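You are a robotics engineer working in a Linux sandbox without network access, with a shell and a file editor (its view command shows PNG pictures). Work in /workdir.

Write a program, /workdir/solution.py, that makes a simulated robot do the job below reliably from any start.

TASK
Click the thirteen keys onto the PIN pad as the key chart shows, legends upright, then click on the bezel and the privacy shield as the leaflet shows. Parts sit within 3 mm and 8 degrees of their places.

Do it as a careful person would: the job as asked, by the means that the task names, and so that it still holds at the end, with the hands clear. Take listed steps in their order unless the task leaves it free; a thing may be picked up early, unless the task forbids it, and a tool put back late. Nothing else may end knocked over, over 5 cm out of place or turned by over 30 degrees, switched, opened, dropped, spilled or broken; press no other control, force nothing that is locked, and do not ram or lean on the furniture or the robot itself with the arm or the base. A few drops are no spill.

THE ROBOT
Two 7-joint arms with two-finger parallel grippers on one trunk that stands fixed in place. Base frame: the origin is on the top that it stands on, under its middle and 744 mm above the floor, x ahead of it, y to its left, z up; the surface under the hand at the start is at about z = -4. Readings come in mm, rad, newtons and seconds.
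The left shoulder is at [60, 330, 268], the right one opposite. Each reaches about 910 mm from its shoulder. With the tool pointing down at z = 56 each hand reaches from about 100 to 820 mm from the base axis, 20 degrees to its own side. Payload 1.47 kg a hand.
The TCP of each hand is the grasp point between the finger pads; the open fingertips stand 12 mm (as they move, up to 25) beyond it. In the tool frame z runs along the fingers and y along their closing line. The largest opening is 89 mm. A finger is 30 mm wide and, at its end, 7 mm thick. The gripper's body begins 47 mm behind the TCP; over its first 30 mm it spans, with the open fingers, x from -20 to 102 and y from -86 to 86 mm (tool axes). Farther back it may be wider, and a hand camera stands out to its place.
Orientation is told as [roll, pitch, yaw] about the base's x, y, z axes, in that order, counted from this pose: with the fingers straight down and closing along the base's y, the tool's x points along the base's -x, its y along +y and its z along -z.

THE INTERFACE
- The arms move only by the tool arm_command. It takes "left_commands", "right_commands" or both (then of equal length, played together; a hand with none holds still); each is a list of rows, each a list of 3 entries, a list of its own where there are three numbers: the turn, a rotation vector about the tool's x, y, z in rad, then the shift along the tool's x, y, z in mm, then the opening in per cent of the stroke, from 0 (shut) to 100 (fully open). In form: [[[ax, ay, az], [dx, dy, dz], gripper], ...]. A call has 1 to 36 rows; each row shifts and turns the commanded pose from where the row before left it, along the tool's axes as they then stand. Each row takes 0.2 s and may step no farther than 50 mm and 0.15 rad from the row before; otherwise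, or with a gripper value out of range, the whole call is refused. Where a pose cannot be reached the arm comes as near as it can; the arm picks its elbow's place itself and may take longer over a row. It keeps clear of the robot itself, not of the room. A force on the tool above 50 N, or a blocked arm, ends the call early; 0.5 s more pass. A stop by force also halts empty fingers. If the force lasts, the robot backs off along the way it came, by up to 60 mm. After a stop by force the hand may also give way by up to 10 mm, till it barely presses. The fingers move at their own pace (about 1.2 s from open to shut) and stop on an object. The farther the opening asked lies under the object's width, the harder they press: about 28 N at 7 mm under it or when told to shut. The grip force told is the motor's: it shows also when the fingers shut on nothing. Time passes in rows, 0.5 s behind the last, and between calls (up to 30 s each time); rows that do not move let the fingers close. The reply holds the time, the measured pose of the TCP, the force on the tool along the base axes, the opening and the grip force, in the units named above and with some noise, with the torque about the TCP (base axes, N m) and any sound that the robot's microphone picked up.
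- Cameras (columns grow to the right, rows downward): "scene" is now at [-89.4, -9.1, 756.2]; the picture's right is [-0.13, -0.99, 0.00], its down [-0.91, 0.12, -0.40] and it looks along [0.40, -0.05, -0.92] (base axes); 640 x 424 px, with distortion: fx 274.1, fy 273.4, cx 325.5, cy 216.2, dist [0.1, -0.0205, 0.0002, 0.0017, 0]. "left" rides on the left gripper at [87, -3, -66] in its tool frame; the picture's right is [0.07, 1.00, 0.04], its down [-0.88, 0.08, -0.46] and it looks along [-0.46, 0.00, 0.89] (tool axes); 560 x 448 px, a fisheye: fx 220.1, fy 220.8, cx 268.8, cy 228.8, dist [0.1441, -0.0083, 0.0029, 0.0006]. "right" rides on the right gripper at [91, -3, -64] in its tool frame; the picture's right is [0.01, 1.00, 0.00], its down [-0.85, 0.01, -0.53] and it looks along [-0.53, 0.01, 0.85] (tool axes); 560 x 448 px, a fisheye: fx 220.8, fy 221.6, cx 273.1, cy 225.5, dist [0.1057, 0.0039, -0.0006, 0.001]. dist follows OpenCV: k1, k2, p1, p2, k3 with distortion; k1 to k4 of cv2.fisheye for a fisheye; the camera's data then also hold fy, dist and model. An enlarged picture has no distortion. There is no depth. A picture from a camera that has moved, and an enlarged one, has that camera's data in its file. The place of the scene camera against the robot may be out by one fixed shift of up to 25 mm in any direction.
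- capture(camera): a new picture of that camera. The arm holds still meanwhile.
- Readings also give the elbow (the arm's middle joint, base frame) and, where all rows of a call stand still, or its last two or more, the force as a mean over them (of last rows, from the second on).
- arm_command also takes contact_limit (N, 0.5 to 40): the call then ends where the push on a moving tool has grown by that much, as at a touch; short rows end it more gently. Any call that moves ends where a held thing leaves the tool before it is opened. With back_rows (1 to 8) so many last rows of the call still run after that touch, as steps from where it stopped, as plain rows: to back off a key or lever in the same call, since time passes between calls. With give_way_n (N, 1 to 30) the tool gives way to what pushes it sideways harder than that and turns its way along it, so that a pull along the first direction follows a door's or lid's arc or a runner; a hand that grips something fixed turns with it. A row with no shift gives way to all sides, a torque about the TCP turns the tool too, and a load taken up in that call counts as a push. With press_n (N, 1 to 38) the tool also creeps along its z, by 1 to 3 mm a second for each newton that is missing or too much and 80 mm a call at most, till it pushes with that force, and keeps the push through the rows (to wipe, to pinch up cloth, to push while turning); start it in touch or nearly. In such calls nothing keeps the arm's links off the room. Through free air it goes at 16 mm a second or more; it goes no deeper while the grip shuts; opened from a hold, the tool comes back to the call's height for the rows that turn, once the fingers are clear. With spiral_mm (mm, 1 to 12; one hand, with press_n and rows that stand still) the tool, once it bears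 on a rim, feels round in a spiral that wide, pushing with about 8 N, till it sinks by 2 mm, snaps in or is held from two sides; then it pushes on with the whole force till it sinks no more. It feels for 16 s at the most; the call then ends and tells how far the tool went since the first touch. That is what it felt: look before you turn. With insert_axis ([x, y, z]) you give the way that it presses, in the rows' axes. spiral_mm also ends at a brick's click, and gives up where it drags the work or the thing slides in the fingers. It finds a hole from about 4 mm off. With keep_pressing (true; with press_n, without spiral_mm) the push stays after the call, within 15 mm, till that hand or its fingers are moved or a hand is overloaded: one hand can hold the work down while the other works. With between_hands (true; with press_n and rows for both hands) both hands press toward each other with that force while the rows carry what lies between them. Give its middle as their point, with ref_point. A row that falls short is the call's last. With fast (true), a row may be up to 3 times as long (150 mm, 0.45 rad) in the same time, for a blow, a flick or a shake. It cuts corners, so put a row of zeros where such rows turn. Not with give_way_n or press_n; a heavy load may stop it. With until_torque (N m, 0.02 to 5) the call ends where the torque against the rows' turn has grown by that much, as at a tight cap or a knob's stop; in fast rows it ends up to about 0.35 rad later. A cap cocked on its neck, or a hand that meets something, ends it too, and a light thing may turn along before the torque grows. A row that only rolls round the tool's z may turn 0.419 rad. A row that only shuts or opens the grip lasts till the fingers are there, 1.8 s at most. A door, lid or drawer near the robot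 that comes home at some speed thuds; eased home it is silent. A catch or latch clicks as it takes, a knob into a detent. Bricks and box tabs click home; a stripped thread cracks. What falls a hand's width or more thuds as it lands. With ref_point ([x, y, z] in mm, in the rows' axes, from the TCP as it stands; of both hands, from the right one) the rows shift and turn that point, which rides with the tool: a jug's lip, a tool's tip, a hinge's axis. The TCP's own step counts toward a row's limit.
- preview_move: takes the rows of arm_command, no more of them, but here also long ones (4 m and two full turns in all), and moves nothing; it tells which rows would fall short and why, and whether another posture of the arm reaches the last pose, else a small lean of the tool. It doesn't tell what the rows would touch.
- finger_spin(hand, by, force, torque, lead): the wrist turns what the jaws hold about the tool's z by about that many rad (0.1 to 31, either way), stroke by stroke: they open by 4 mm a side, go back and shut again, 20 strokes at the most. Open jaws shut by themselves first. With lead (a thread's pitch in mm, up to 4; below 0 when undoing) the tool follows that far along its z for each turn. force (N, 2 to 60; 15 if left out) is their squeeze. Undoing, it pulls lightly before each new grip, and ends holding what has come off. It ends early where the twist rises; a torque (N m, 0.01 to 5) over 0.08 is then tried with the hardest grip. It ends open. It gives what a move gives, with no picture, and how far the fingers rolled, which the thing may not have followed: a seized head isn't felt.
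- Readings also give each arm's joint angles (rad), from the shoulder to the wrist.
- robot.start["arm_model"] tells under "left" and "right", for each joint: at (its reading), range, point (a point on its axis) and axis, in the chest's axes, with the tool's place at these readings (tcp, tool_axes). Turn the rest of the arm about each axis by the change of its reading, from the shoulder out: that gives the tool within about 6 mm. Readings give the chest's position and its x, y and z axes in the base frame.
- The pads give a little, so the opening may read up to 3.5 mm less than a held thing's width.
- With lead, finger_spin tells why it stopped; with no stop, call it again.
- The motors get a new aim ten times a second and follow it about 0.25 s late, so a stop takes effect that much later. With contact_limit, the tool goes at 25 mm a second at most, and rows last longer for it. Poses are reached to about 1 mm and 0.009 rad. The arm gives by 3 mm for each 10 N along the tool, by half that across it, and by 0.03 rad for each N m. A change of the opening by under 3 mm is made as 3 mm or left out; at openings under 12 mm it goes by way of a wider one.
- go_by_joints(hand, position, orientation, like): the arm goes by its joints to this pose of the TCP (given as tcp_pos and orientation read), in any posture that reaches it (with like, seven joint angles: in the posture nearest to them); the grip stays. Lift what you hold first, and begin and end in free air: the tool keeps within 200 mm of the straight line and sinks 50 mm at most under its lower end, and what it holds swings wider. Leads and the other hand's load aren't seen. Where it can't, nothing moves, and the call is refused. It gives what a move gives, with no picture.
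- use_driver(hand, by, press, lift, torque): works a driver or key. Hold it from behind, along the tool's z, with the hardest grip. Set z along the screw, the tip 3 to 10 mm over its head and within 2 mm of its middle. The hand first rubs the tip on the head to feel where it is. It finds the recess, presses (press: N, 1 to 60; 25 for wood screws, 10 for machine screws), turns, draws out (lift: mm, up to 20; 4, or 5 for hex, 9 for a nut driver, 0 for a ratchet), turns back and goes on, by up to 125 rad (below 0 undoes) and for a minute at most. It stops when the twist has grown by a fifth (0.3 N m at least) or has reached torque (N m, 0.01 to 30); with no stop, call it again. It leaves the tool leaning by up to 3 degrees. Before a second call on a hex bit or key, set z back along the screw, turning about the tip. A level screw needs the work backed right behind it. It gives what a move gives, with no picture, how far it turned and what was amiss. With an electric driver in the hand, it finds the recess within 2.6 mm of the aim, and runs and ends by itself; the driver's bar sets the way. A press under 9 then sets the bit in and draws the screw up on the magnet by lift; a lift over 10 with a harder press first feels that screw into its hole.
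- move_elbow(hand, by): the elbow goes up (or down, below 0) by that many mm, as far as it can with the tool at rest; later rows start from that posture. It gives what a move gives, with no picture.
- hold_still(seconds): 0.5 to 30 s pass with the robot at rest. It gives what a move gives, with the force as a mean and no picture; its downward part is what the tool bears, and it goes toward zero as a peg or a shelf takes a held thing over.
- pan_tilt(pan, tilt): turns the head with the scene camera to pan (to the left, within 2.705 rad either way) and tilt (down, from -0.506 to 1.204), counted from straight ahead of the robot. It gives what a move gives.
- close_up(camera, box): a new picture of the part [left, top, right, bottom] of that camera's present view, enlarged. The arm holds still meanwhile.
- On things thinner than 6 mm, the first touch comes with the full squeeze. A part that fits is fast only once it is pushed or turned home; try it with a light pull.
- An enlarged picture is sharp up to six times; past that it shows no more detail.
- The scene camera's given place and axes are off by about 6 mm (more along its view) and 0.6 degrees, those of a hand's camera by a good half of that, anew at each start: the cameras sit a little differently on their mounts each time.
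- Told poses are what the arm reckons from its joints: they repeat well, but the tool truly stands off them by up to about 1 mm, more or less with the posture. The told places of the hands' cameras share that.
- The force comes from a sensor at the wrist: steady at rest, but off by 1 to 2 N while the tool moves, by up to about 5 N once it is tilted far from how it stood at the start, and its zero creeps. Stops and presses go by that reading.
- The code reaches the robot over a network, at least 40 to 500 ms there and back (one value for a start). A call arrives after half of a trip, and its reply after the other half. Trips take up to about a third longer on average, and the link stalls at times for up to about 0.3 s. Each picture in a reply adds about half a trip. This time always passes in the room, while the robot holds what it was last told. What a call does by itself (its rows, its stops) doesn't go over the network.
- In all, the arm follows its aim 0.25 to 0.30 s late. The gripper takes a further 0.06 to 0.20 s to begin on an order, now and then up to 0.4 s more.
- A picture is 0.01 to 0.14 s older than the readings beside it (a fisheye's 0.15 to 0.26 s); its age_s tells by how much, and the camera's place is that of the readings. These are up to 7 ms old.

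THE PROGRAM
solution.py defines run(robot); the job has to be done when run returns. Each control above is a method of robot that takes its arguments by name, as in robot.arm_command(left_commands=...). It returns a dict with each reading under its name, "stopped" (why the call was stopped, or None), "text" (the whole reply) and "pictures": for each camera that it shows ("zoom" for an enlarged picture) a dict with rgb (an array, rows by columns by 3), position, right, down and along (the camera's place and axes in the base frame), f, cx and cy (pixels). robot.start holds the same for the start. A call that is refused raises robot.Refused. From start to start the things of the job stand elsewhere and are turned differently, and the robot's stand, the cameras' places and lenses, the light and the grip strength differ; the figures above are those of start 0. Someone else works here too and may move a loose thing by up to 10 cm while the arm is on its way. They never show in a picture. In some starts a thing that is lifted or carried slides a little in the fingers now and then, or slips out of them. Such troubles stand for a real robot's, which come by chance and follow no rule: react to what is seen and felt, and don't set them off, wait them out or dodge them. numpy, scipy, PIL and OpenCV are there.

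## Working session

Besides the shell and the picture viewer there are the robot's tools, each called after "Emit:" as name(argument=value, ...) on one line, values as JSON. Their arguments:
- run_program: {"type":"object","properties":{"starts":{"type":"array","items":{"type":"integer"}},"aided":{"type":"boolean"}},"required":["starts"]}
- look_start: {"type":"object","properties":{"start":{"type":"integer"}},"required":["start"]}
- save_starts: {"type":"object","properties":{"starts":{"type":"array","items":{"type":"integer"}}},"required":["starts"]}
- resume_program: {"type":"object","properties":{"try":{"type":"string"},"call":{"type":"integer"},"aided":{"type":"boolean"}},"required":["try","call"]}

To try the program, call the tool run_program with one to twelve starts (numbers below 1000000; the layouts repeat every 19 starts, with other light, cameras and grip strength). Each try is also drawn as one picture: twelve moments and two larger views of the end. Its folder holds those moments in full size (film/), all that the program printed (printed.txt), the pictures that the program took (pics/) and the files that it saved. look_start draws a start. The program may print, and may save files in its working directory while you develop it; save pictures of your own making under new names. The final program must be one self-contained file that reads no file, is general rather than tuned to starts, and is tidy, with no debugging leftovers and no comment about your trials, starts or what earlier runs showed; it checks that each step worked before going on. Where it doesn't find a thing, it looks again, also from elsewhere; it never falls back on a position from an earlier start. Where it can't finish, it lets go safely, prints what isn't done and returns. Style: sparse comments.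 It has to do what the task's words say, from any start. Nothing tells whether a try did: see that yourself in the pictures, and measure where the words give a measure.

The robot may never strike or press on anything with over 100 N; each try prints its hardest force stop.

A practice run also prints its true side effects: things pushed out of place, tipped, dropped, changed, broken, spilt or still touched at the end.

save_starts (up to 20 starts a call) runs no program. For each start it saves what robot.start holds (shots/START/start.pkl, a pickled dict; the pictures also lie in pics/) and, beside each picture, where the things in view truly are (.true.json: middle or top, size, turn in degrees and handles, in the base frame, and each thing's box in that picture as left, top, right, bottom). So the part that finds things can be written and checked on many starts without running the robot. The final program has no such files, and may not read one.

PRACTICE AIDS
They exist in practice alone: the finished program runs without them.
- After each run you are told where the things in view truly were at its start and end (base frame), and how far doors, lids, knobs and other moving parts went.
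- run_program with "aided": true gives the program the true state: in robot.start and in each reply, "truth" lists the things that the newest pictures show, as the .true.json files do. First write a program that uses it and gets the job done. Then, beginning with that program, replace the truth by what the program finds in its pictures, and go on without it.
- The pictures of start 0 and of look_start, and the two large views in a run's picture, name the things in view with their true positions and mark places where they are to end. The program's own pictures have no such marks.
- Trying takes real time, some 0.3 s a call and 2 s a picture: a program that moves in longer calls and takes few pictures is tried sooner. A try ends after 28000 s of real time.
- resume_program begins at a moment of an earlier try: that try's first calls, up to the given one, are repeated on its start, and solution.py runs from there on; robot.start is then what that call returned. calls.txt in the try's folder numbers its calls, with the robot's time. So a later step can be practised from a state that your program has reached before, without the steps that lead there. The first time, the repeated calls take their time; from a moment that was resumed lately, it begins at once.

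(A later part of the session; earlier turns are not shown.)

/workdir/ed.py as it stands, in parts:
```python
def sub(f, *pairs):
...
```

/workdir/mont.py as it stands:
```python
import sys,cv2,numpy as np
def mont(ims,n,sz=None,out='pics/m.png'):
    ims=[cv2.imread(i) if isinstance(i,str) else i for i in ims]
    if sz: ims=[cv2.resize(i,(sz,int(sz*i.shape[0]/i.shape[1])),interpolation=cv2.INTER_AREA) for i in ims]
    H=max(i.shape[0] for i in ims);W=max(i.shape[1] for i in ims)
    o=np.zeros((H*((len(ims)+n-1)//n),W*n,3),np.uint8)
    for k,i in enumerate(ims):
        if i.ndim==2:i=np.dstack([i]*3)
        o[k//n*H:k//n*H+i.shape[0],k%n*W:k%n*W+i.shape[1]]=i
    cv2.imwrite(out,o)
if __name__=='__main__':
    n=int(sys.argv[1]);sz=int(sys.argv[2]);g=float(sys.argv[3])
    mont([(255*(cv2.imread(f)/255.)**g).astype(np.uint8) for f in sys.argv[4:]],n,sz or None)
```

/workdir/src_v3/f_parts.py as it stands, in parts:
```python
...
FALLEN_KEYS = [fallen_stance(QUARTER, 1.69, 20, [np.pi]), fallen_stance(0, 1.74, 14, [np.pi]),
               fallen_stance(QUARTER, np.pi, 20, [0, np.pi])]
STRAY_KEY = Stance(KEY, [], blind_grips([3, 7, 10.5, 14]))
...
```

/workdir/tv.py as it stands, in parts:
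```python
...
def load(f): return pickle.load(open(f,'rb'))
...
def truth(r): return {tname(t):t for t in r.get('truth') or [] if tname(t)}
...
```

```bash
cd /workdir && cat -n src/g_job.py
```

```text
     1	
     2	# ---------------------------------------------------------------- the bench
     3	
     4	class Bench:
     5	    """What is known of the bench and the parts on it, and the ways of finding out."""
     6	
     7	    def __init__(self, robot):
     8	        self.robot, self.state = robot, dict(robot.start)
     9	        self.hands = right, left = Hand(self, 'right'), Hand(self, 'left')
    10	        right.other, left.other = left, right
    11	        self.keys, self.covers = all_parts()
    12	        self.parts = self.keys + self.covers
    13	        self.room = self.pad = self.reference = None
    14	        self.sounds = []
    15	
    16	    def call(self, control, **arguments):
    17	        try:
    18	            reply = getattr(self.robot, control)(**arguments)
    19	        except self.robot.Refused as refusal:
    20	            raise Setback(f'the robot refused a move ({refusal})') from None
    21	        self.state.update(reply)
    22	        self.sounds += re.findall('snap|click|pop', str(reply.get('heard')))
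    23	        #D if reply.get('heard') not in (None, 'snap'): print('  HEARD', reply['heard'])
    24	        #D if reply.get('stopped') and 'as was asked' not in reply['stopped']: print('  STOPPED', reply['stopped'][:90], self.state['t'])
    25	        return reply
    26	
    27	    def loose_parts(self):
    28	        return [part for part in self.parts if part.pose and not part.fitted]
    29	
    30	    def placed(self, ignore=None):
    31	        return [(PAD, self.pad)] + [(part.shape, part.pose) for part in self.parts if part.pose and part is not ignore]
    32	
    33	    def distance_to_parts(self, spheres, ignore=None):
    34	        distances = [np.inf]
    35	        for shape, pose in self.placed(ignore):
    36	            near = spheres[np.linalg.norm(spheres[:, :3] - pose.p, axis=1) - spheres[:, 3] < shape.radius + 40]
    37	            if len(near):
    38	                distances.append((shape.distance(pose.inverse()(near[:, :3])) - near[:, 3]).min())
    39	        return min(distances)
    40	
    41	    # ------------------------------------------------------------ the pad and the room
    42	
    43	    def survey(self):
    44	        pictures = {hand: [hand.lens] for hand in self.hands}
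    45	
    46	        def sights():
    47	            return [(View(picture, hand.mount), hand.mat) for hand in self.hands for picture in pictures[hand]]
    48	
    49	        for back in (0, 70, 70):
    50	            for hand in self.hands:
    51	                hand.straighten()
    52	                pictures[hand] += self.look_round(hand, hand.pose.p - (back, 0, 0))
    53	                hand.mat = mat_tint([View(picture, hand.mount) for picture in pictures[hand]])
    54	            self.room = Room(sights(), 0.)
    55	            self.pad = self.find_pad([view for view, _ in sights()])
    56	            if self.pad:
    57	                break
    58	        else:
    59	            raise DeadEnd('the PIN pad is not to be seen')
    60	        for hand in self.hands:
    61	            self.map_room(sights())
    62	            self.calibrate(hand)
    63	        self.map_room(sights())
    64	        self.reference = self.view_fixture()
    65	        self.take_stock(self.room.spots(sights()), self.parts)
    66	
    67	    @staticmethod
    68	    def look_round(hand, point):
    69	        pictures = []
    70	        for twist in (1.7, -1.7, 0):
    71	            hand.shift(hand.facing_out(point, twist))
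    72	            pictures.append(hand.capture())
    73	        return pictures
    74	
    75	    def find_pad(self, views):
    76	        for site in self.room.pad_sites():
    77	            fits = [search_shape(view, PAD, site + PAD_HEIGHT * UP, 55, np.radians(range(0, 360, 5)))[0] for view in views]
    78	            score, pose = max(fits, key=lambda fit: fit[0])
    79	            #D print('pad site', site.round(), round(score, 2))
    80	            if score > .58:
    81	                return pose
    82	        return None
    83	
    84	    def map_room(self, sights):
    85	        self.room = Room(sights, self.pad.p[2] - PAD_HEIGHT)
    86	        self.room.furnish(self.pad)
    87	        for hand in self.hands:
    88	            hand.choose_parks()
    89	
    90	    def calibrate(self, hand):
    91	        """Finds the camera's true mount and the pad's pose from pictures all round it, and its height by a touch."""
    92	        hand.take_over()
    93	        outward = hand.facing_out(self.pad.p).yaw
    94	        quarters = sorted(self.pad.yaw + np.arange(4) * np.pi / 2, key=lambda yaw: wrap(yaw - outward))
    95	        shots = []
    96	        for yaw, back, height in [(outward, 30, 210), (outward - 1, 75, 110)] + [(yaw, 0, 85) for yaw in quarters]:
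    97	            target = Pose(self.pad.p + height * UP, turn(UP * yaw) @ TOOL_DOWN) @ Pose((-back, 0, 0))
    98	            if hand.room_at([target], hand.opening) > 10 and hand.try_go(target):
    99	                view = hand.zoom(self.pad.p, 68)
   100	                share, pose = locate_shape(view, PAD, self.pad.p, 25, height_doubt=8, tilt_doubt=.02)
   101	                share, pose = max((share, pose), locate_shape(view, PAD, pose.p, 6, tilt_doubt=.02), key=lambda fit: fit[0])
   102	                #D print('  pad view', round(share, 2), pose.p.round(1), np.degrees(pose.yaw).round(1))
   103	                if share > .7:
   104	                    shots.append((view, pose, None if back else yaw))
   105	        if len(shots) < 3:
   106	            raise Setback(f'the {hand.side} camera gets too few views of the pad')
   107	        corners = np.array(box(-30, 30, -40, 40, 0, 0)[::2], float)
   108	        seen = np.array([view.project(pose(corners)) for view, pose, _ in shots])
   109	
   110	        def residuals(x):
   111	            expected = [View(view.picture, x[:6]).project(Pose.flat(x[6:9], x[9])(corners)) for view, _, _ in shots]
   112	            return np.r_[(expected - seen).ravel(), x[:3] / 5, x[3:6] / .015]
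   113	
   114	        x = least_squares(residuals, np.r_[np.zeros(6), shots[-1][1].p, shots[-1][1].yaw], x_scale='jac').x
   115	        pad = Pose.flat(x[6:9], x[9])
   116	        error = self.touch_pad(hand, pad) - pad.p[2]
   117	        hand.mount = x[:6] + np.r_[hand.camera.R.T @ (0, 0, -error), 0, 0, 0]
   118	        self.pad = pad.shifted(error * UP)
   119	        hand.pad_by_yaw = {yaw: fit_shape(View(view.picture, hand.mount), PAD, self.pad, 1.5, .1, .003)[1]
   120	                           for view, _, yaw in shots if yaw is not None}
   121	        #D print(hand.side, 'mount', hand.mount.round(3), 'rms', residuals(x).std().round(2), 'touch', round(error, 1), 'pad', self.pad.p.round(1), [(p.p - self.pad.p).round(1).tolist() for p in hand.pad_by_yaw.values()])
   122	
   123	    def touch_pad(self, hand, pad):
   124	        """The height of the circuit board, felt in the blank place beside the zero."""
   125	        poses = [pad @ Pose((24, -17, fingertip(0)), turn(UP * yaw) @ TOOL_DOWN) for yaw in (0, np.pi)]
   126	        pose = max(poses, key=lambda pose: hand.room_at([backed(pose, 25)], 0) - abs(hand.twist(pose)))
   127	        hand.opening = 0
   128	        hand.go(backed(pose, 60))
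   129	        if hand.feel(backed(pose, 14)) and hand.feel(backed(pose, -14), 1.2, 3):
   130	            raise Setback('the pad is not where it was seen')
   131	        hand.shift(backed(hand.pose, 3))
   132	        hand.feel(backed(hand.pose, -8), .4, 3)
   133	        height = hand.pose.p[2] - fingertip(0)
   134	        hand.shift(backed(pose, 60))
   135	        return height
   136	
   137	    # ------------------------------------------------------------ parts on the mat
   138	
   139	    def explained(self, spot):
   140	        return any(part.shape.distance(part.pose.inverse()([spot + 5 * UP]))[0] < (5 if part.is_key else 12)
   141	                   for part in self.loose_parts())
   142	
   143	    def look_down(self, site, height):
   144	        """Brings a camera over the site; gives its hand, or None."""
   145	        options = []
   146	        for hand in self.hands:
   147	            for z, inward, twist in itertools.product((height, height + 110), (0, 40, 110, -90, -160), (0, 1.5, -1.5)):
   148	                pose = hand.facing_out(site - inward * unit(site * LEVEL - hand.base), twist).at_height(z)
   149	                off_centre = np.linalg.norm((pose((40, 0, 0)) - site)[:2])
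   150	                options.append((off_centre + z / 2 + 60 * hand.parked + hand.sign * site[1] / 8, hand, pose))
   151	        for _, hand, pose in sorted(options, key=lambda option: option[0]):
   152	            if hand.room_at([pose], FULL_OPENING, hand.other.parks[0][1]) > 15:
   153	                hand.take_over()
   154	                hand.opening = FULL_OPENING
   155	                if hand.try_go(pose):
   156	                    return hand
   157	        return None
   158	
   159	    def note_key(self, view, spot):
   160	        score, name, pose = read_key(view, Pose(spot), 9)
   161	        key = self.keys[list(CHART).index(name)]
   162	        if score > .74 and not key.fitted and fit_shape(view, KEY, pose, .5, .15)[0] > .35:
   163	            #D print(f'{name}:{score:.2f}', end=' ')
   164	            key.stance, key.pose = key.standing, pose
   165	            return True
   166	        return False
   167	
   168	    def examine(self, hand, view):
   169	        """Notes the parts that stand in view; gives the spots that none of them explains."""
   170	        strange = [spot for spot in self.room.spots([(view, hand.mat)])[:24] if not self.note_key(view, spot)]
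   171	        for part in self.covers:
   172	            strange = [spot for spot in strange if not self.explained(spot)]
   173	            if len(strange) > 1 and not part.fitted:
   174	                score, pose = search_shape(view, part.shape, np.mean(strange, 0), 90, np.radians(range(0, 360, 5)))[0]
   175	                if score > (.5 if part.pose else .38):
   176	                    share, pose = locate_shape(hand.zoom(pose.p + 10 * UP, 95), part.shape, pose.p, 45, height_doubt=.5)
   177	                    #D print(f'{part}:{score:.2f}/{share:.2f}', end=' ')
   178	                    if share > .66:
   179	                        part.stance, part.pose = part.standing, pose
   180	        #D print(' <- examine', hand.side, hand.pose.p.round(), len(strange))
   181	        return [spot for spot in strange if not self.explained(spot) and not self.room.hides(spot + 5 * UP, view.eye)]
   182	
   183	    def resting_places(self, part, site):
   184	        """Where near the site the middle of a part may be that has fallen there."""
   185	        reach, step, heights = (13, .5, np.arange(4, 56)) if part.is_key else (45, 1.5, np.arange(6, 72, 2))
   186	        places = np.vstack([plane_grid(Pose(site).at_height(self.room.table + z), reach, reach, step).reshape(-1, 3)
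   187	                            for z in heights])
   188	        gap = np.min([places[:, 2] - self.room.table, self.room.distance(places)]
   189	                     + [shape.distance(pose.inverse()(places)) for shape, pose in self.placed()], 0)
   190	        return places[(gap > 3.5) & (gap < 11)] if part.is_key else places
   191	
   192	    def inspect(self, part, site):
   193	        """Looks at the site from all round for the part, however it may lie."""
   194	        hand = None if part.pose else self.look_down(site, 220)
   195	        if not hand:
   196	            return
   197	        views, places = [], self.resting_places(part, site)
   198	        for twist in (0, -2.2, -1.1, 1.1, 2.2):
   199	            poses = [hand.facing_out(site + z * UP, twist) @ Pose((out, 0, 0)) for z, out in ((160, 45), (160, 0), (290, 40))]
   200	            if any(hand.room_at([pose], FULL_OPENING) > 15 and hand.try_go(pose) for pose in poses) or not views:
   201	                views.append(hand.zoom(site, 3 * part.shape.radius if part.is_key else 115))
   202	        #D print('  inspect', site.round(1), self.state['t'])
   203	        if len(views) > 1 and len(places):
   204	            part.find_astray(views, places)
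   205	
   206	    def take_stock(self, spots, wanted):
   207	        """Looks closely at one spot after another until the wanted parts are found."""
   208	        visited = []
   209	        for spot in spots:
   210	            if all(part.pose for part in wanted):
   211	                return
   212	            if self.explained(spot) or any(np.linalg.norm(spot - site) < 60 for site in visited):
   213	                continue
   214	            near = [other for other in spots[:20] if np.linalg.norm(other - spot) < 115 and not self.explained(other)]
   215	            site = (np.min(near + [spot], 0) + np.max(near + [spot], 0)) / 2
   216	            visited.append(site)
   217	            hand = self.look_down(site, 220)
   218	            strange = self.examine(hand, hand.zoom(site + 5 * UP, 95)) if hand else []
   219	            if len(wanted) == 1 and strange:
   220	                for place in strange[:2] if wanted[0].is_key else [np.mean(strange, 0)]:
   221	                    self.inspect(wanted[0], place + 5 * UP)
   222	
   223	    def search_mat(self, part, site):
   224	        hand = self.look_down(site, 300)
   225	        spots = self.room.spots([(View(hand.capture(), hand.mount), hand.mat)]) if hand else []
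   226	        self.take_stock([spot for spot in spots if np.linalg.norm((spot - site)[:2]) < 260][:30], [part])
   227	
   228	    # ------------------------------------------------------------ parts on the fixture
   229	
   230	    def seat(self, hand, part, yaw):
   231	        pose = hand.pad_for(yaw) @ part.seat
   232	        return Pose.flat(pose.p, pose.yaw)
   233	
   234	    def view_fixture(self):
   235	        hand = self.look_down(self.pad(FIXTURE_MIDDLE), 220)
   236	        if not hand:
   237	            raise Setback('no camera gets over the pad')
   238	        return hand, hand.aim, hand.zoom(self.pad(FIXTURE_MIDDLE), 120)
   239	
   240	    def sits(self, hand, key):
   241	        """Whether the hand's camera shows the key in its seat, with its legend upright."""
   242	        seat = self.seat(hand, key, hand.pose.yaw)
   243	        pose = key.measure(hand.zoom(seat(key.crown), 27), seat, 5)
   244	        #D print('  sits', pose and ((pose.p - seat.p).round(1).tolist(), round(np.degrees(pose.angle(seat)))))
   245	        return pose and pose.distance(seat) < 3 and pose.angle(seat) < np.radians(8)
   246	
   247	    def search_fixture(self, part):
   248	        """Looks for what has fallen onto the fixture since the last part was fitted."""
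   249	        hand, pose, before = self.reference
   250	        hand.take_over()
   251	        hand.opening = FULL_OPENING
   252	        hand.go(pose)
   253	        view = hand.zoom(self.pad(FIXTURE_MIDDLE), 120)
   254	        grid = plane_grid(self.pad @ Pose(FIXTURE_MIDDLE), 80, 103, .7)
   255	        places = [place for place in changed_places(before, view, grid, part.shape.radius)
   256	                  if not (part.is_key and any(key.fitted and key.pose.distance(Pose(place)) < 4 for key in self.keys))]
   257	        #D print('  patch', [p.round().tolist() for p in places])
   258	        for place in places[:3]:
   259	            self.inspect(part, place)
   260	
   261	    def search_cover(self, key, cover):
   262	        """Looks for a key on or in a loose cover, which is much darker."""
   263	        hand = self.look_down(cover.pose.p, 220)
   264	        if hand:
   265	            grid = plane_grid(cover.pose.shifted(10 * UP), 56, 62, 1)
   266	            image, shown = hand.zoom(cover.pose.p, 95).flat(grid)
   267	            brightness = blur(image.max(-1) * (shown & ~is_mat(image, hand.mat)), 4)
   268	            for cell in peaks(brightness - blur(brightness, 10), 8, 21)[:2]:
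   269	                self.inspect(key, grid[cell])
   270	
   271	    def searches(self, part):
   272	        """The ways of looking for a part, the most promising first."""
   273	        fixture = [(self.search_fixture,)]
   274	        if part.lost_at is None:
   275	            yield from fixture
   276	        else:
   277	            near = [(self.search_mat, part.lost_at)]
   278	            yield from fixture + near if self.pad.distance(Pose(part.lost_at)) < 90 else near + fixture
   279	        yield from ((self.search_cover, cover) for cover in self.covers if part.is_key and cover.pose)
   280	        yield from ((self.search_mat, np.array([300, y, self.room.table])) for y in (0, -280, 280))
   281	
   282	    def search(self, part):
   283	        for look, *where in self.searches(part):
   284	            look(part, *where)
   285	            if part.pose:
   286	                return
   287	        self.take_stock(list(self.room.grid[::48, ::48][self.room.open[::48, ::48]]), [part])
   288	        if not part.pose:
   289	            raise DeadEnd(f'the {part} is nowhere to be seen')
```

```bash
cd /workdir && cat -n src/h_job.py; cat x_drop.py rec.py build.py ed.py
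```

```text
     1	
     2	# ---------------------------------------------------------------- the job
     3	
     4	class Job(Bench):
     5	
     6	    # ------------------------------------------------------------ choosing grips
     7	
     8	    def room_to_grip(self, hand, part, pose, grip, park=0):
     9	        tool = pose @ grip.pose
    10	        return hand.room_at([tool, hover(tool, self.room.table)], grip.opening, hand.other.parks[park][1], part)
    11	
    12	    def onward_grips(self, part):
    13	        """The hands and grips with which the part can be put on the pad, or be righted."""
    14	        over = (self.pad @ part.seat).shifted(8 * UP)
    15	        return [(hand, grip) for hand in self.hands for grip in part.stance.grips
    16	                if not part.stands or self.room_to_grip(hand, part, over, grip) > 2]
    17	
    18	    def ranked(self, part, pose, choices, park=0):
    19	        """Those of the hands and grips that have room, the best first."""
    20	        options = []
    21	        for hand, grip in choices:
    22	            room = self.room_to_grip(hand, part, pose, grip, park) if park < len(hand.other.parks) else 0
    23	            if room > 1:
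    24	                twist = abs(hand.twist(pose @ grip.pose))
    25	                effort = hand.parked + hand.sign * pose.p[1] / 100 + twist / 3 + 8 * (twist > 2.4)
    26	                options.append((grip.cost + 10 * part.failures[grip.kind] - min(room, 10) + effort, hand, grip))
    27	        return [(hand, grip) for _, hand, grip in sorted(options, key=lambda option: option[0])]
    28	
    29	    def rests(self, hand, part, grip, origin, park=0, righting=False, onward=()):
    30	        """Poses on bare mat that this grip can bring the part to, and one of the onward grips take it from."""
    31	        places = self.room.grid[::16, ::16][self.room.depth(self.room.open)[::16, ::16] > part.shape.radius + 18]
    32	        places = [place for place in places if np.linalg.norm(place - origin.p) > 50
    33	                  and self.distance_to_parts(np.array([[*place, part.shape.radius]]), part) > 22]
    34	        places.sort(key=lambda place: np.linalg.norm(place - origin.p) + 2 * np.linalg.norm(place - (280, 0, 0)))
    35	        lean = Pose(7 * UP, turn(RIGHTING * grip.pose.R[:, 1])) if righting else Pose()
    36	        twists = (1, -1) if righting else (0, .7, -.7, 1.4, -1.4, 2.1, -2.1)
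    37	        for place, twist in itertools.islice(itertools.product(places, twists), 240):
    38	            rest = Pose.flat(place, hand.facing_out(place, twist).yaw - grip.pose.yaw) @ lean
    39	            if self.room_to_grip(hand, part, rest, grip, park) > 8 and (
    40	                    not onward or any(self.ranked(part, rest, [choice]) for choice in onward)):
    41	                yield rest
    42	
    43	    def moves(self, part, choices, **aim):
    44	        for park in (0, 1):
    45	            for hand, grip in self.ranked(part, part.pose, choices, park)[:10]:
    46	                rests = self.rests(hand, part, grip, part.pose, park, **aim)
    47	                first = next(rests, None)
    48	                if first:
    49	                    yield Plan(part, hand, grip, park, itertools.chain([first], rests))
    50	
    51	    def moves_aside(self, part):
    52	        choices = list(itertools.product(self.hands, part.stance.grips + part.stance.spare_grips))
    53	        return self.moves(part, choices, onward=self.onward_grips(part))
    54	
    55	    def plans(self, part):
    56	        """Ways to get on with the part: to the pad or upright, else to a better place, else its neighbour away."""
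    57	        onward = self.onward_grips(part)
    58	        if part.stands:
    59	            for park in (0, 1):
    60	                yield from (Plan(part, *choice, park, None) for choice in self.ranked(part, part.pose, onward, park))
    61	        elif part.pose.p[2] < self.room.table + 3:
    62	            yield from self.moves(part, onward, righting=True)
    63	        yield from self.moves_aside(part)
    64	        for cover in self.covers:
    65	            if cover is not part and cover in self.loose_parts() and cover.pose.distance(part.pose) < 140:
    66	                yield from self.moves_aside(cover)
    67	
    68	    # ------------------------------------------------------------ picking up and setting down
    69	
    70	    def approach(self, wanted):
    71	        """Brings a hand over the part by the first plan that the robot can follow."""
    72	        for plan in self.plans(wanted):
    73	            part, hand, grip, park, _ = plan
    74	            #D print(part, 'plan', hand.side, 'w', grip.width, 'cost', round(grip.cost), 'park', park, part.pose.p.round(), ([STRAY_KEY] + FALLEN_KEYS + [part.stance]).index(part.stance), 'move' if plan.rests else '', 't', self.state['t'])
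    75	            hand.take_over(park)
    76	            hand.opening = grip.opening
    77	            tool = part.pose @ grip.pose
    78	            if hand.try_go(hover(tool, self.room.table), then=[tool]):
    79	                return plan
    80	        raise DeadEnd(f'the {wanted} is out of reach')
    81	
    82	    def pick(self, hand, part, grip):
    83	        if part.stands:
    84	            expected, view = part.pose, hand.zoom(part.pose.p + 8 * UP, part.shape.radius / 2 + 50)
    85	            self.examine(hand, view)
    86	            part.follow(view, expected, 12)
    87	        tool = part.pose @ grip.pose
    88	        part.failures[grip.kind] += 1
    89	        if hand.room_at([tool], grip.opening, ignore=part, slack=.6) < -1 or not hand.permits([backed(tool, 60), tool]):
    90	            raise Setback(f'something is in the way of the {part}')
    91	        hand.shift(backed(tool, 70))
    92	        if hand.feel(backed(tool, 24)) and part.is_key and part.stands:
    93	            part.follow(hand.zoom(part.pose.p + 8 * UP, 18), part.pose, 4)
    94	            tool = part.pose @ grip.pose
    95	        if not (hand.feel(backed(tool, 23)) and hand.feel(tool, 2.5 if part.stands else 1)):
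    96	            hand.back_off(backed(hand.pose, .7))
    97	        if np.linalg.norm(hand.pose.p - tool.p) > (2.5 if part.stands else 5) or not grip.fits(hand.grip(0)):
    98	            #D print('  miss', (hand.pose.p - tool.p).round(1), hand.gap)
    99	            part.lose(part.pose.p)
   100	            hand.grip(grip.opening)
   101	            raise Setback(f'the fingers missed the {part}')
   102	        #D print('  picked', part.pose.p.round(1), 'gap', hand.gap, 'off', (hand.pose.p - tool.p).round(1))
   103	        hand.hold = Hold(part, grip, Pose(hand.pose.inverse()(part.pose.p) * (1, 0, 1) + grip.pose.inverse().p * (0, 1, 0), grip.pose.R.T))
   104	        part.pose = None
   105	        if not any(hand.feel(tool.shifted(z * UP), 2, 8) for z in (14, 14)):
   106	            hand.release()
   107	            raise Setback(f'the {part} is stuck')
   108	        hand.shift(hover(tool, self.room.table))
   109	        part.failures[grip.kind] -= 1
   110	
   111	    def set_down(self, hand, rests):
   112	        """Lowers what the hand holds to the first of the rests that it can get to, or else straight down."""
   113	        tools = (rest @ hand.hold.pose.inverse() for rest in itertools.islice(rests, 12))
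   114	        tool = next((tool for tool in tools if hand.try_go(hover(tool, self.room.table), then=[tool])), None)
   115	        tool = tool or hand.pose.at_height(self.room.table + 15)
   116	        if hand.feel(tool.shifted(14 * UP)):
   117	            hand.feel(tool.shifted(-6 * UP), .8, 3)
   118	        #D print('  set down', tool.p.round(), (hand.pose.p - tool.p).round(1), hand.joints)
   119	        hand.release()
   120	        hand.back_off(hover(tool, self.room.table))
   121	
   122	    def free_hand(self, hand):
   123	        """Lifts the hand clear and puts away what it still holds."""
   124	        if hand.pose.p[2] < self.room.table + 100:
   125	            hand.back_off(hover(hand.pose, self.room.table))
   126	        if hand.hold:
   127	            part, grip, held = hand.hold
   128	            self.set_down(hand, self.rests(hand, part, grip, hand.pose @ held))
   129	
   130	    # ------------------------------------------------------------ fitting
   131	
   132	    @staticmethod
   133	    def check_hold(hand):
   134	        """The held part's pose in the tool's frame as the camera now shows it."""
   135	        part, _, held = hand.hold
   136	        guess = hand.pose @ held
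   137	        pose = part.measure(hand.zoom(guess(part.crown / 2), part.shape.radius + 10), guess, 7)
   138	        if not pose:
   139	            raise Setback(f'the {part} sits askew in the fingers')
   140	        now = hand.pose.inverse() @ pose
   141	        #D print('  hold change', (now.p - held.p).round(1), np.degrees(turn_vector(now.R @ held.R.T)).round(1))
   142	        return Pose(now.p, held.R) if part.is_key else now
   143	
   144	    def insert(self, hand):
   145	        """Lowers the held part into its seat, feeling round for it if need be, and lets go."""
   146	        part, grip, held = hand.hold
   147	        seat = self.seat(hand, part, (self.pad @ grip.pose).yaw)
   148	        hand.go((seat @ held.inverse()).shifted((part.clear + 9) * UP))
   149	        tool = seat @ self.check_hold(hand).inverse()
   150	        for x, y, yaw in SEARCH_PATTERN:
   151	            aim = tool @ Pose.flat((x, y, 0), yaw)
   152	            hand.feel(aim.shifted(part.clear * UP))
   153	            hand.feel(aim.shifted(part.entry * UP), 2)
   154	            hand.feel(aim.shifted(-2 * UP), .6, 5)
   155	            #D print('  insert', (x, y), (aim.R.T @ (hand.pose.p - aim.p)).round(1), hand.read('force'))
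   156	            if hand.pose.p[2] - aim.p[2] < part.engaged:
   157	                part.presses = 0
   158	                hand.release()
   159	                return
   160	            hand.shift(hand.pose.at_height(aim.p[2] + part.clear), 3)
   161	        part.failures[grip.kind] += .3
   162	        raise Setback(f'the {part} does not go into its seat')
   163	
   164	    def clicked(self):
   165	        return self.sounds[-1:] in (['snap'], ['click'])
   166	
   167	    @staticmethod
   168	    def feel_top(hand, tool):
   169	        """How far above this pose the fingertips first touch."""
   170	        hand.feel(tool.shifted(-3 * UP), .7, 3)
   171	        return hand.pose.p[2] - tool.p[2]
   172	
   173	    def press(self, hand, part):
   174	        """Pushes the part home from above until it clicks, and feels that it has gone down."""
   175	        seat = self.seat(hand, part, hand.pose.yaw)
   176	        tool = Pose(seat(part.crown) + fingertip(part.press_gap) * UP, turn(UP * hand.pose.yaw) @ TOOL_DOWN)
   177	        if part.is_key:
   178	            # The fingers are wider than a key: keep them off the neighbours that are already in.
   179	            tool = tool @ Pose((tool.R[:, 0] @ seat.R @ (3, -5, 0), 0, 0))
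   180	        else:
   181	            # Fingertips that lie aslant across the thin walls cannot slip off them.
   182	            tool = tool @ Pose.flat((0, 0, 0), np.copysign(.3, hand.twist(tool)))
   183	        part.presses += 1
   184	        hand.shift(hand.aim.at_height(max(hand.aim.p[2], tool.p[2] + 14)), 6)
   185	        hand.grip(part.press_gap)
   186	        free = hand.feel(tool.shifted(8 * UP))
   187	        zero = hand.read('force')
   188	        if not (free and -2 < self.feel_top(hand, tool) < 3.8):
   189	            #D print('  touch', round(hand.pose.p[2] - tool.p[2], 1))
   190	            part.presses += 1
   191	            raise Setback(f'the {part} is not in its seat')
   192	        touch = hand.pose
   193	        #D print('  proud', round(touch.p[2] - tool.p[2], 1), end=' ')
   194	        for force in (10, 17, 24, 31, 38):
   195	            hand.bear_down(force, touch, zero)
   196	            if self.clicked():
   197	                break
   198	        #D print('press', force, (hand.pose.p - tool.p).round(1), hand.read('force'), hand.gap, self.sounds, end=' ')
   199	        hand.bear_down(2, touch, zero)
   200	        hand.back_off(hand.pose.at_height(tool.p[2] + 4))
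   201	        proud = self.feel_top(hand, tool)
   202	        #D print('after', round(proud, 1))
   203	        hand.back_off(hover(tool, self.room.table))
   204	        if not (-1.6 < proud < .9 and (self.clicked() or part.presses > 1)):
   205	            raise Setback(f'the {part} does not click home')
   206	
   207	    def finish(self, hand, part):
   208	        self.press(hand, part)
   209	        overview = self.view_fixture()
   210	        if part.is_key and not self.sits(overview[0], part):
   211	            raise Setback(f'the {part} does not sit right')
   212	        part.fitted, part.pose = True, self.pad @ part.seat
   213	        if all(key.pose and key.stands for key in self.keys):
   214	            self.reference = overview
   215	
   216	    def return_to_seat(self, part):
   217	        """If a part that was let go over the pad may lie in its seat, brings a hand over it and gives that hand."""
   218	        seat = self.pad @ part.seat
   219	        if part.presses < 3 and part.lost_at is not None and seat.distance(Pose(part.lost_at)) < 40:
   220	            if not part.is_key or self.sits(self.view_fixture()[0], part):
   221	                for hand, grip in self.ranked(part, seat.shifted(8 * UP), self.onward_grips(part)):
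   222	                    hand.take_over()
   223	                    if hand.try_go(hover(seat @ grip.pose, self.room.table)):
   224	                        return hand
   225	        return None
   226	
   227	    def handle(self, wanted):
   228	        """Takes the part one step on."""
   229	        hand = None if wanted.pose else self.return_to_seat(wanted)
   230	        if not hand:
   231	            if not wanted.pose:
   232	                self.search(wanted)
   233	            part, hand, grip, _, rests = self.approach(wanted)
   234	            self.pick(hand, part, grip)
   235	            if rests:
   236	                self.set_down(hand, rests)
   237	                return
   238	            self.insert(hand)
   239	        self.finish(hand, wanted)
   240	
   241	    def due(self):
   242	        """The parts whose turn it is. After a pop the keys that are in have to be checked and pressed again."""
   243	        if 'pop' in self.sounds and not all(key.fitted for key in self.keys):
   244	            for key in self.keys:
   245	                if key.fitted:
   246	                    key.lose(key.pose.p)
   247	                    key.presses = 1
   248	        self.sounds = []
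   249	        return [key for key in self.keys if not key.fitted] or [cover for cover in self.covers if not cover.fitted][:1]
   250	
   251	    def assemble(self):
   252	        """Fits the parts in their order; a key that gives lasting trouble waits until the others are in."""
   253	        spent, troubles = collections.Counter(), {}
   254	        while due := self.due():
   255	            part = min(due, key=lambda part: spent[part] // PATIENCE)
   256	            if spent[part] >= 3 * PATIENCE:
   257	                raise DeadEnd(troubles.get(part, f'the {part} cannot be brought to the pad'))
   258	            spent[part] += 1
   259	            try:
   260	                for hand in self.hands:
   261	                    self.free_hand(hand)
   262	                self.handle(part)
   263	            except Setback as setback:
   264	                #D print('SETBACK', setback, self.state['t'])
   265	                troubles[part] = str(setback)
   266	                spent[part] += PATIENCE * isinstance(setback, DeadEnd)
   267	
   268	    def withdraw(self):
   269	        for hand in self.hands:
   270	            if hand.parks:
   271	                with contextlib.suppress(Setback):
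   272	                    self.free_hand(hand)
   273	                    hand.opening = FULL_OPENING
   274	                    hand.go(hand.pose.at_height(max(hand.pose.p[2], 220)))
   275	
   276	
   277	def run(robot):
   278	    job = Job(robot)
   279	    try:
   280	        try:
   281	            job.survey()
   282	        except Setback:
   283	            #D print('SETBACK in survey')
   284	            job.survey()
   285	        job.assemble()
   286	    except Setback as setback:
   287	        print(f'Stopped: {setback}. Not fitted:', ', '.join(str(part) for part in job.parts if not part.fitted))
   288	    job.withdraw()


# ---- practice harness: lets go of carried parts at random moments
_rng = np.random.default_rng(int(abs(hash(0)) % 1000) + 1)
_dropped = collections.Counter()
_command = Hand.command
DROP_KEYS, DROP_COVERS = .6, 1.


def _faulty(self, rows, **options):
    global _rng
    if not _dropped:
        _rng = np.random.default_rng(int(self.job.robot.start['left_tcp_pos'][0] * 10))
        _dropped['x'] = 1
    hold = self.hold
    if hold and hold.part.name not in _dropped:
        # phase 0: lift, 1: carry, 2: descent over the pad
        _dropped[hold.part.name] = _rng.choice([1, 1, 1, 2, 2, 3]) + 1 if _rng.random() < (DROP_KEYS if hold.part.is_key else DROP_COVERS) else -1
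        _dropped[hold.part.name] += 1 if _dropped[hold.part.name] > 0 else 0
    if hold and _dropped[hold.part.name] > 0:
        _dropped[hold.part.name] -= 1
        if _dropped[hold.part.name] == 0:
            k = _rng.integers(len(rows))
            print('  INJECT', hold.part, k, len(rows), self.job.state['t'])
            rows = [r if i < k else [r[0], r[1], min(100., 100 * (hold.grip.width + 8) / FULL_OPENING)] for i, r in enumerate(rows)][:k + 3]
            self.job.call('arm_command', **{f'{self.side}_commands': rows})
            return _command(self, [[[0, 0, 0], [0, 0, 0], 0]])
    return _command(self, rows, **options)


Hand.command = _faulty


_run = run


def run(robot):
    import pickle, time, traceback
    log = []

    def strip(r):
        r = dict(r)
        r['pictures'] = {k: {a: b for a, b in v.items() if a != 'rgb'} for k, v in (r.get('pictures') or {}).items()}
        return r

    class Rec:
        start, Refused = robot.start, robot.Refused
        count = 0

        def __getattr__(self, name):
            def f(**a):
                Rec.count += 1
                try:
                    r = getattr(robot, name)(**a)
                except robot.Refused as e:
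                    log.append((name, a, {'refused': str(e)}))
                    raise
                log.append((name, a, strip(r)))
                return r
            return f
    log.append(('start', {}, strip(robot.start)))
    t0, c0 = time.time(), time.process_time()
    import io, contextlib
    out = io.StringIO()
    try:
        with contextlib.redirect_stdout(out):
            _run(Rec())
    except Exception:
        print(traceback.format_exc()[-1200:])
        raise
    finally:
        open('out.txt', 'w').write(out.getvalue())
        print(*[l for l in out.getvalue().splitlines() if l.startswith(('Stopped', 'Not '))])
        pickle.dump(log, open('log.pkl', 'wb'))
        print('calls', len(log), 'real %.0f cpu %.0f' % (time.time() - t0, time.process_time() - c0))
import sys,glob,base64,zlib,textwrap,numpy as np
s='\n\n\n'.join(open(f).read().strip('\n') for f in sorted(glob.glob('src/[a-w]_*.py')))
b=base64.b64encode(zlib.compress(np.packbits(np.load('legends.npy')).tobytes(),9)).decode()
s=s.replace('@@LEGENDS@@','\n'.join(textwrap.wrap(b,116))).rstrip()+'\n'
dev=s.replace('#D ','')
open('sol.py','w').write(dev)
if len(sys.argv)>1 and sys.argv[1]=='final':
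    open('solution.py','w').write(''.join(l for l in s.splitlines(True) if not l.lstrip().startswith('#D ')))
elif len(sys.argv)>1:
    open('solution.py','w').write(dev+''.join(open(f).read() for f in sys.argv[1:]))
def sub(f, *pairs):
    f='src/'+f if not f.endswith('.py') or '_' in f[:2] else f
    import glob
    f=glob.glob(f+'*')[0]
    s=open(f).read()
    for a,b in zip(pairs[::2],pairs[1::2]):
        if isinstance(a,tuple):
            i=s.index(a[0]);j=s.index(a[1],i+1) if a[1] else len(s)
            s=s[:i]+b+s[j:]
        else:
            assert s.count(a)==1,(s.count(a),a)
            s=s.replace(a,b)
    open(f,'w').write(s)
```

```bash
cd /workdir && grep -n -A22 "^def fallen_key" solution.py | head -70; ls; ls runs 2>/dev/null | head -50; cat tv.py
```

```text
191:def fallen_key_shape(yaw, tilt):
192-    """A key that was turned by yaw and has then tipped over toward x."""
193-    R = turn((0, tilt, 0)) @ turn(UP * yaw)
194-    lying = Pose((-R[0, 2] * KEY_HEIGHT / 2, 0, -(np.vstack(key_solids()) @ R[2]).min()), R)
195-    edges = outline(0, 0, KEY_HEIGHT - .4, 8.2, 5.7, 1.5) + outline(0, 0, 0, 10, 7, 1.5) + outline(0, 0, 0, 4.3, 3, .5)
196-    edges += [((x, y, 2.5), (x, y, KEY_HEIGHT - 1)) for x in (-8.1, 8.1) for y in (-5.6, 5.6)]
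197-    return Shape(lying(edges), [lying(solid) for solid in key_solids()], .8)
198-
199-
200-def bezel_shape():
201-    edges = outline(0, 2, 6, 42, 50, 5) + outline(0, 2, 0, 42, 50, 5)
202-    for x, y in SLOTS.values():
203-        edges += outline(x, y, 6, 8.9, 6.4, 2)
204-    rim = [(0, 6), (0, 16), (1.4, 16), (3, 13), (3, 6)]
205-    solids = [box(-42, 42, -48, 52, 0, 6), [(x, 45 + d, z) for d, z in rim for x in (-37, 37)]]
206-    edges += [((-33, 45 + d, z), (33, 45 + d, z)) for d, z in rim]
207-    for s in (-1, 1):
208-        edges += [((s * (35 + d), -32, z), (s * (35 + d), 43, z)) for d, z in rim]
209-        solids.append([(s * (35 + d), y, z) for d, z in rim for y in (-34, 48)])
210-    return Shape(edges, solids, 3.5)
211-
212-
213-def shield_shape():
build.py
cal0r.npy
e1.py
ed.py
fitpad.py
geo.py
kin.py
legends.npy
lib0.py
mkleg.py
mont.py
orth.py
pf2.py
pfit.py
pics
rec.py
runs
shots
show.py
sol.py
solution.py
src
src_v2
src_v3
st.py
start0
t10.py
t11.py
t12.py
t13.py
t14.py
t15.py
t16.py
t17.py
t18.py
t2.py
t3.py
t4.py
t5.py
t6.py
t7.py
t8.py
t9.py
tri1.py
tv.py
x1.py
x_drop.py
002_start0
003_start0
004_start0
005_start0
006_start0
006_start1
006_start2
006_start3
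006_start4
006_start5
006_start6
006_start7
006_start8
007_start0
008_start0
009_start0
010_start0
011_start0
012_start1
012_start19
012_start2
012_start3
012_start4
012_start5
012_start6
012_start7
012_start8
013_start1
013_start19
013_start2
013_start3
013_start4
013_start5
013_start6
013_start7
013_start8
014_start20
014_start21
014_start22
014_start23
014_start24
014_start25
from sol import *
import pickle,time,json
from mont import mont
np.set_printoptions(suppress=True,linewidth=200)
def load(f): return pickle.load(open(f,'rb'))
def draw(v,shape,pose,g=.6):
    im=(255*(v.rgb[...,::-1]/255.)**g).astype(np.uint8).copy()
    for u,w in v.project(pose(shape.seen_from(pose.inverse()(v.eye))[0])): cv2.circle(im,(int(round(u)),int(round(w))),1,(255,0,255),-1)
    return im
def S(p): return f'{p.p.round(2)} {np.degrees(p.yaw):.1f} tilt {np.degrees(p.R[:2,2]).round(1)}'
if __name__=='__main__':
    cal=np.load('cal0r.npy')[:6];d='runs/003_start0/';print(cal)
    for nm,sh,c,n,m in[('pad',PAD,(325,10,26),8,cal),('bez',BEZEL,(120,-45,-4.3),6,cal),('sh',SHIELD,(380,180,-4.3),6,np.zeros(6))]:
        for i in range(n):
            v=View(load(d+f'{nm}{i}.pkl'),m);t=time.time()
            r=search_shape(v,sh,np.array(c,float),35,np.radians(range(0,360,4)));t1=time.time()
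            f=[fit_shape(v,sh,g,3,5) for _,g in r]
            print(nm,i,[round(a,2) for a,_ in r],[round(float(a),2) for a,_ in f],S(max(f,key=lambda a:a[0])[1]),round(t1-t,2),round(time.time()-t1,2))
    T={t['name'].split()[-2]:t for t in json.load(open('shots/0/pics/000_scene.true.json'))['things']}
    for n in'two four nine eight'.split():
        for k in('key_%s','%s_hover','%s_held'):
            v=View(load(('runs/003_start0/' if k[0]=='k' else 'runs/005_start0/')+k%n+'.pkl'),cal);t=time.time()
            s,name,p=read_key(v,Pose([*T[n]['centre'][:2],-4.3]),7);t1=time.time()
            q,p2=fit_shape(v,KEY,p,.4,2)
            print(n,k,round(s,2),name,S(p),'|',round(q,2),S(p2),round(t1-t,2))
import glob,os
def getlog(d):
    L=load(d+'/log.pkl');fs=sorted(f for f in glob.glob(d+'/pics/*.png') if not os.path.basename(f).startswith('000_'))
    fs.sort(key=lambda f:int(os.path.basename(f).split('_')[0]));it=iter(fs)
    for k,(n,a,r) in enumerate(L):
        for c,p in (r.get('pictures') or {}).items():
            p['file']=f'{d}/pics/000_{c}.png' if k==0 else next(it,None)
            if p['file']: p['rgb']=cv2.imread(p['file'])[...,::-1].copy()
    return L
NAMES=dict(zip('one two three four five six seven eight nine zero cancel clear enter key privacy'.split(),list(CHART)+['bezel','shield']))
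def tname(t):
    n=t['name']
    return NAMES.get(n.split()[-2]) if n.endswith((' key','bezel','shield')) else None
def truth(r): return {tname(t):t for t in r.get('truth') or [] if tname(t)}
def tpose(t): return Pose.flat([*t['centre'][:2],t['foot_top_z'][0]],np.radians(t['yaw']))
def at(L,t,name='close_up'):
    st={}
    for k,(n,a,r) in enumerate(L):
        st.update(r)
        if n==name and st['t']>=t: return k
def pic(L,k): return next(iter(L[k][2]['pictures'].values()))
def gam(p,g=.7): return (255*(p['rgb'][...,::-1]/255.)**g).astype(np.uint8)
```

```bash
cd /workdir && cat t16.py t5.py
```

```text
from tv import *
import sys
# compact story of a run: injected drops, plans and setbacks, with the truth in the pad's frame
def story(d,t0=0,t1=1e9):
    L=load(d+'/log.pkl');out=open(d+'/out.txt').read()
    m=re.findall(r'mount \[[^]]*\].*pad \[([^]]*)\]',out)[-1];yaw=np.median([float(x) for x in re.findall(r'pad view.*\] (\S+)',out)])
    pad=Pose.flat(np.array(m.split(),float),np.radians(yaw));H=[];t=0
    for n,a,r in L:
        t=r.get('t',t);H.append((t,truth(r)))
    def tr(nm,t):
        for u,T in H:
            if u>=t and nm in T:
                x=T[nm];p=pad.inverse()(x['centre']);return '(%.0f,%.0f,%.0f y%.0f t%d)'%(*p,np.degrees(wrap(np.radians(x['yaw']-yaw))),x['tilt'])
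        return '?'
    line='';cur=None;t=0;last=None;rep=0
    def flush():
        if '!' in line or 'DROP' in line: print(line[:int(os.environ.get('W',420))])
    for l in out.splitlines():
        m=re.match(r'(key \w+|bezel|shield) plan (\w)\w+ w (\S+) cost (\d+) park \d \[.*\] (\d) (\w*) t (\S+)',l)
        if m:
            t=float(m[7]);nm=m[1].split()[-1]
            if not t0<=t<=t1: continue
            if nm!=cur: flush();line=f'{t:.0f} {nm}:';cur=nm
            tok=f' {m[2]}{"XseUs"[int(m[5])] if m[5]!="4" else ""}{m[4]}{"m" if m[6] else ""}'+(tr(nm,t) if '!' in line or m[5]!='4' else '')
        elif not t0<=t<=t1: continue
        elif 'INJECT' in l: tok=' DROP'
        elif l.startswith('SETBACK'):
            w=l.split();tok=' !'+next((x for x in('slipped','reach','missed','expected','askew','nowhere','click','sit','stuck','into','seat','way','caught','refused') if x in l),l)
            if 'slipped' in l or 'sit right' in l: tok+=tr(cur,float(w[-1])+2)
        elif 'after ' in l: tok=' P'
        elif l.startswith('  patch'): tok=' patch'+('0' if 'None' in l else '')
        elif l.startswith('  leaning'): tok=' lean'+l.split()[1]
        else: continue
        if tok!=last: line+=tok
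        last=tok
    flush()
if __name__=='__main__':
    for d in sys.argv[1:]: print('==',d);story(d)
from tv import *
import sys,io,contextlib
def mkjob(d,upto=None):
    L=getlog(d)
    class R: start=L[0][2]
    j=Job(R);sights=[];out=open(d+'/out.txt').read()
    for h in j.hands:
        m=re.search(h.side+r' mount \[([^]]*)\].*pad \[([^]]*)\]',out);h.mount=np.array(m[1].split(),float)
        V=[View(r['pictures'][h.side],h.mount) for _,_,r in L[:20] if h.side in (r.get('pictures') or {})];h.mat=mat_tint(V);sights+=[(v,h.mat) for v in V]
    yaw=np.median([float(x) for x in re.findall(r'pad view.*\] (\S+)',out)])
    j.pad=Pose.flat(np.array(m[2].split(),float),np.radians(yaw))
    with contextlib.redirect_stdout(io.StringIO()): j.map_room(sights)
    T={}
    for _,_,r in L[:40][::-1]: T.update(truth(r))
    for p in j.parts:
        if p.name in T: p.pose=tpose(T[p.name]).at_height(j.room.table)
    return j,L
def desc(p,pl):
    if not pl: return f'NONE{p.pose.p[:2]}'
    return pl.hand.side[0]+(f'c{pl.grip.cost:.0f}' if pl.grip.cost else '')+('P' if pl.park else '')+(f'{p.pose.p[:2]}w{pl.grip.width}->{next(pl.rests).p[:2]}' if pl.rests else '')
if __name__=='__main__':
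  for i in map(int,sys.argv[1:]):
    j,L=mkjob(f'runs/012_start{i}');t=time.time();o=[]
    for p in j.parts:
        o.append(f'{p.name}:'+desc(p,next(j.plans(p),None)));p.fitted=True;p.pose=j.pad@p.seat
    print(i,' '.join(o),round(time.time()-t))
```

```bash
cd /workdir && grep -n -B2 -A16 "FALLEN_KEYS =\|def fallen_stance\|def fallen_key(" solution.py | head -70; grep -n "RIGHTING\|righting" solution.py
```

```text
950-
951-
952:def fallen_stance(yaw, tilt, width, sides):
953-    """It is righted by picking it up with the hand leaning one way and setting it down leaning the other way."""
954-    bite = np.array([0, 0, 3.])
955-    return Stance(fallen_key_shape(yaw, tilt), [Grip(bite, side, width, -.6, -3, play=4) for side in sides],
956-                  grips_at(bite, 0, width, (0, 8, -8), PITCHES, play=4) + blind_grips([3]))
957-
958-
959-STANDING_KEY = Stance(KEY, [grip for yaw, width in ((0, 12), (QUARTER, 17)) for grip in grips_at((0, 0, 7), yaw, width, (0, 6, -6))],
960-                      [grip for yaw, width in ((0, 12), (QUARTER, 17))
961-                       for grip in grips_at((0, 0, 3), yaw, width, (0, 6, -6, 11, -11), PITCHES)] + blind_grips([3, 9.2]))
962:FALLEN_KEYS = [fallen_stance(QUARTER, 1.69, 20, [np.pi]), fallen_stance(0, 1.74, 14, [np.pi]),
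963-               fallen_stance(QUARTER, np.pi, 20, [0, np.pi])]
964-STRAY_KEY = Stance(KEY, [], blind_grips([3, 7, 10.5, 14]))
965-STANDING_BEZEL = Stance(BEZEL, grips_at((0, 4, 8), QUARTER, 76, (0, 6, -6)),
966-                        [grip for bite, yaw, width, cost in (((0, 4, 7.5), QUARTER, 76, 0), ((0, 46.5, 7.5), 0, 3, 8),
967-                                                             ((36.5, 4, 7.5), QUARTER, 3, 8), ((-36.5, 4, 7.5), QUARTER, 3, 8))
968-                         for grip in grips_at(bite, yaw, width, (0, 16, -16), PITCHES, cost=cost)])
969-STANDING_SHIELD = Stance(SHIELD, grips_at((0, 10, 22), QUARTER, 82.6, (0, 6, -6)),
970-                         [grip for bite, yaw, width, cost in (((0, 10, 18), QUARTER, 82.6, 0), ((0, 43, 4), 0, 3, 8),
971-                                                              ((39.8, 6, 18), QUARTER, 3, 8), ((-39.8, 6, 18), QUARTER, 3, 8))
972-                          for grip in grips_at(bite, yaw, width, (0, 16, -16), PITCHES, cost=cost)])
973-
974-
975-def read_fallen(view, spot):
976-    """Share of the edges found, stance and pose of the fallen key that best explains the spot."""
977-    fits = [(*locate_shape(view, stance.shape, spot, 9, np.radians(range(0, 360, 8)), .15), stance) for stance in FALLEN_KEYS]
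978-    print('  fallen', spot.round(), [(round(float(s), 2), round(np.degrees(p.yaw))) for s, p, _ in fits])
1344:    def rests(self, hand, part, grip, origin, park=0, righting=False, onward=()):
1350:        lean = Pose(7 * UP, turn(1.25 * grip.pose.R[:, 1])) if righting else Pose()
1351:        twists = (1, -1) if righting else (0, .7, -.7, 1.4, -1.4, 2.1, -2.1)
1377:            yield from self.moves(part, onward, righting=True)
```

```bash
cd /workdir && sed -n 915,950p solution.py
```

```text
        R = turn(UP * yaw) @ turn((0, pitch, 0)) @ TOOL_DOWN
        fingers = np.array([slide - 6 * np.sign(pitch), 0, fingertip(width)])
        self.pose = Pose(bite + 9 * np.sin(abs(pitch)) * UP - R @ fingers, R)
        self.width, self.play = width, play
        self.opening = float(np.clip(1.05 * width + play + 5, 16, FULL_OPENING))
        self.cost = cost + 20 * abs(pitch) + abs(slide) / 2

    def fits(self, gap):
        return abs(gap - self.width) < self.play


def grips_at(bite, yaw, width, slides=(0,), pitches=(), **more):
    """Grips from both sides, slid along the fingers' width or leaning that way."""
    variants = [(0, slide) for slide in slides] + [(s * pitch, 0) for pitch in pitches for s in (1, -1)]
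    return [Grip(np.array(bite, float), yaw + half_turn, width, pitch, slide, **more)
            for pitch, slide in variants for half_turn in (0, np.pi)]


def blind_grips(heights):
    """Wide grips from all sides, which take a key however it is turned."""
    return [grip for z in heights for yaw in np.arange(8) * np.pi / 8
            for grip in grips_at((0, 0, z), yaw, 17, (0, 6, -6, 11, -11), play=9, cost=10 + z + 6 * abs(np.sin(2 * yaw)))]


# One way for a part to lie. Its grips take it to the pad, or right it if it has fallen; spare grips only move it.
Stance = collections.namedtuple('Stance', 'shape grips spare_grips')
# A part in a hand, with its pose in the tool's frame.
Hold = collections.namedtuple('Hold', 'part grip pose')
# park is where the other arm waits. Without rests the part goes to the pad, else to the first of them in reach.
Plan = collections.namedtuple('Plan', 'part hand grip park rests')

QUARTER = np.pi / 2
PITCHES = (.2, .35, .5, .65)
SEARCH_PATTERN = ((0, 0, 0), (1.1, 0, 0), (-1.1, 0, 0), (0, 1, 0), (0, -1, 0), (0, 0, .02), (0, 0, -.02), (2.3, 0, 0), (-2.3, 0, 0))
PATIENCE = 8
```

```bash
cd /workdir && python3 - <<'E'
from ed import sub
sub('h_',"([STRAY_KEY] + FALLEN_KEYS + [part.stance]).index(part.stance)","4 if part.stands else 0")
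E
python3 build.py x_drop.py rec.py && python3 - <<'E'
from tv import *
L=load('runs/014_start20/log.pkl')
for n,a,r in L[300:]:
    T=truth(r)
    x=[t for t in T.values() if t['tilt']>20]
    if x: print(x[0]);break
E
```

```text
{'name': 'number two key', 'centre': [210.0, -50.0, 4.0], 'size': [20.0, 14.0, 11.0], 'yaw': 102.0, 'tilt': 180, 'foot_top_z': [-1.0, 10.0]}
```

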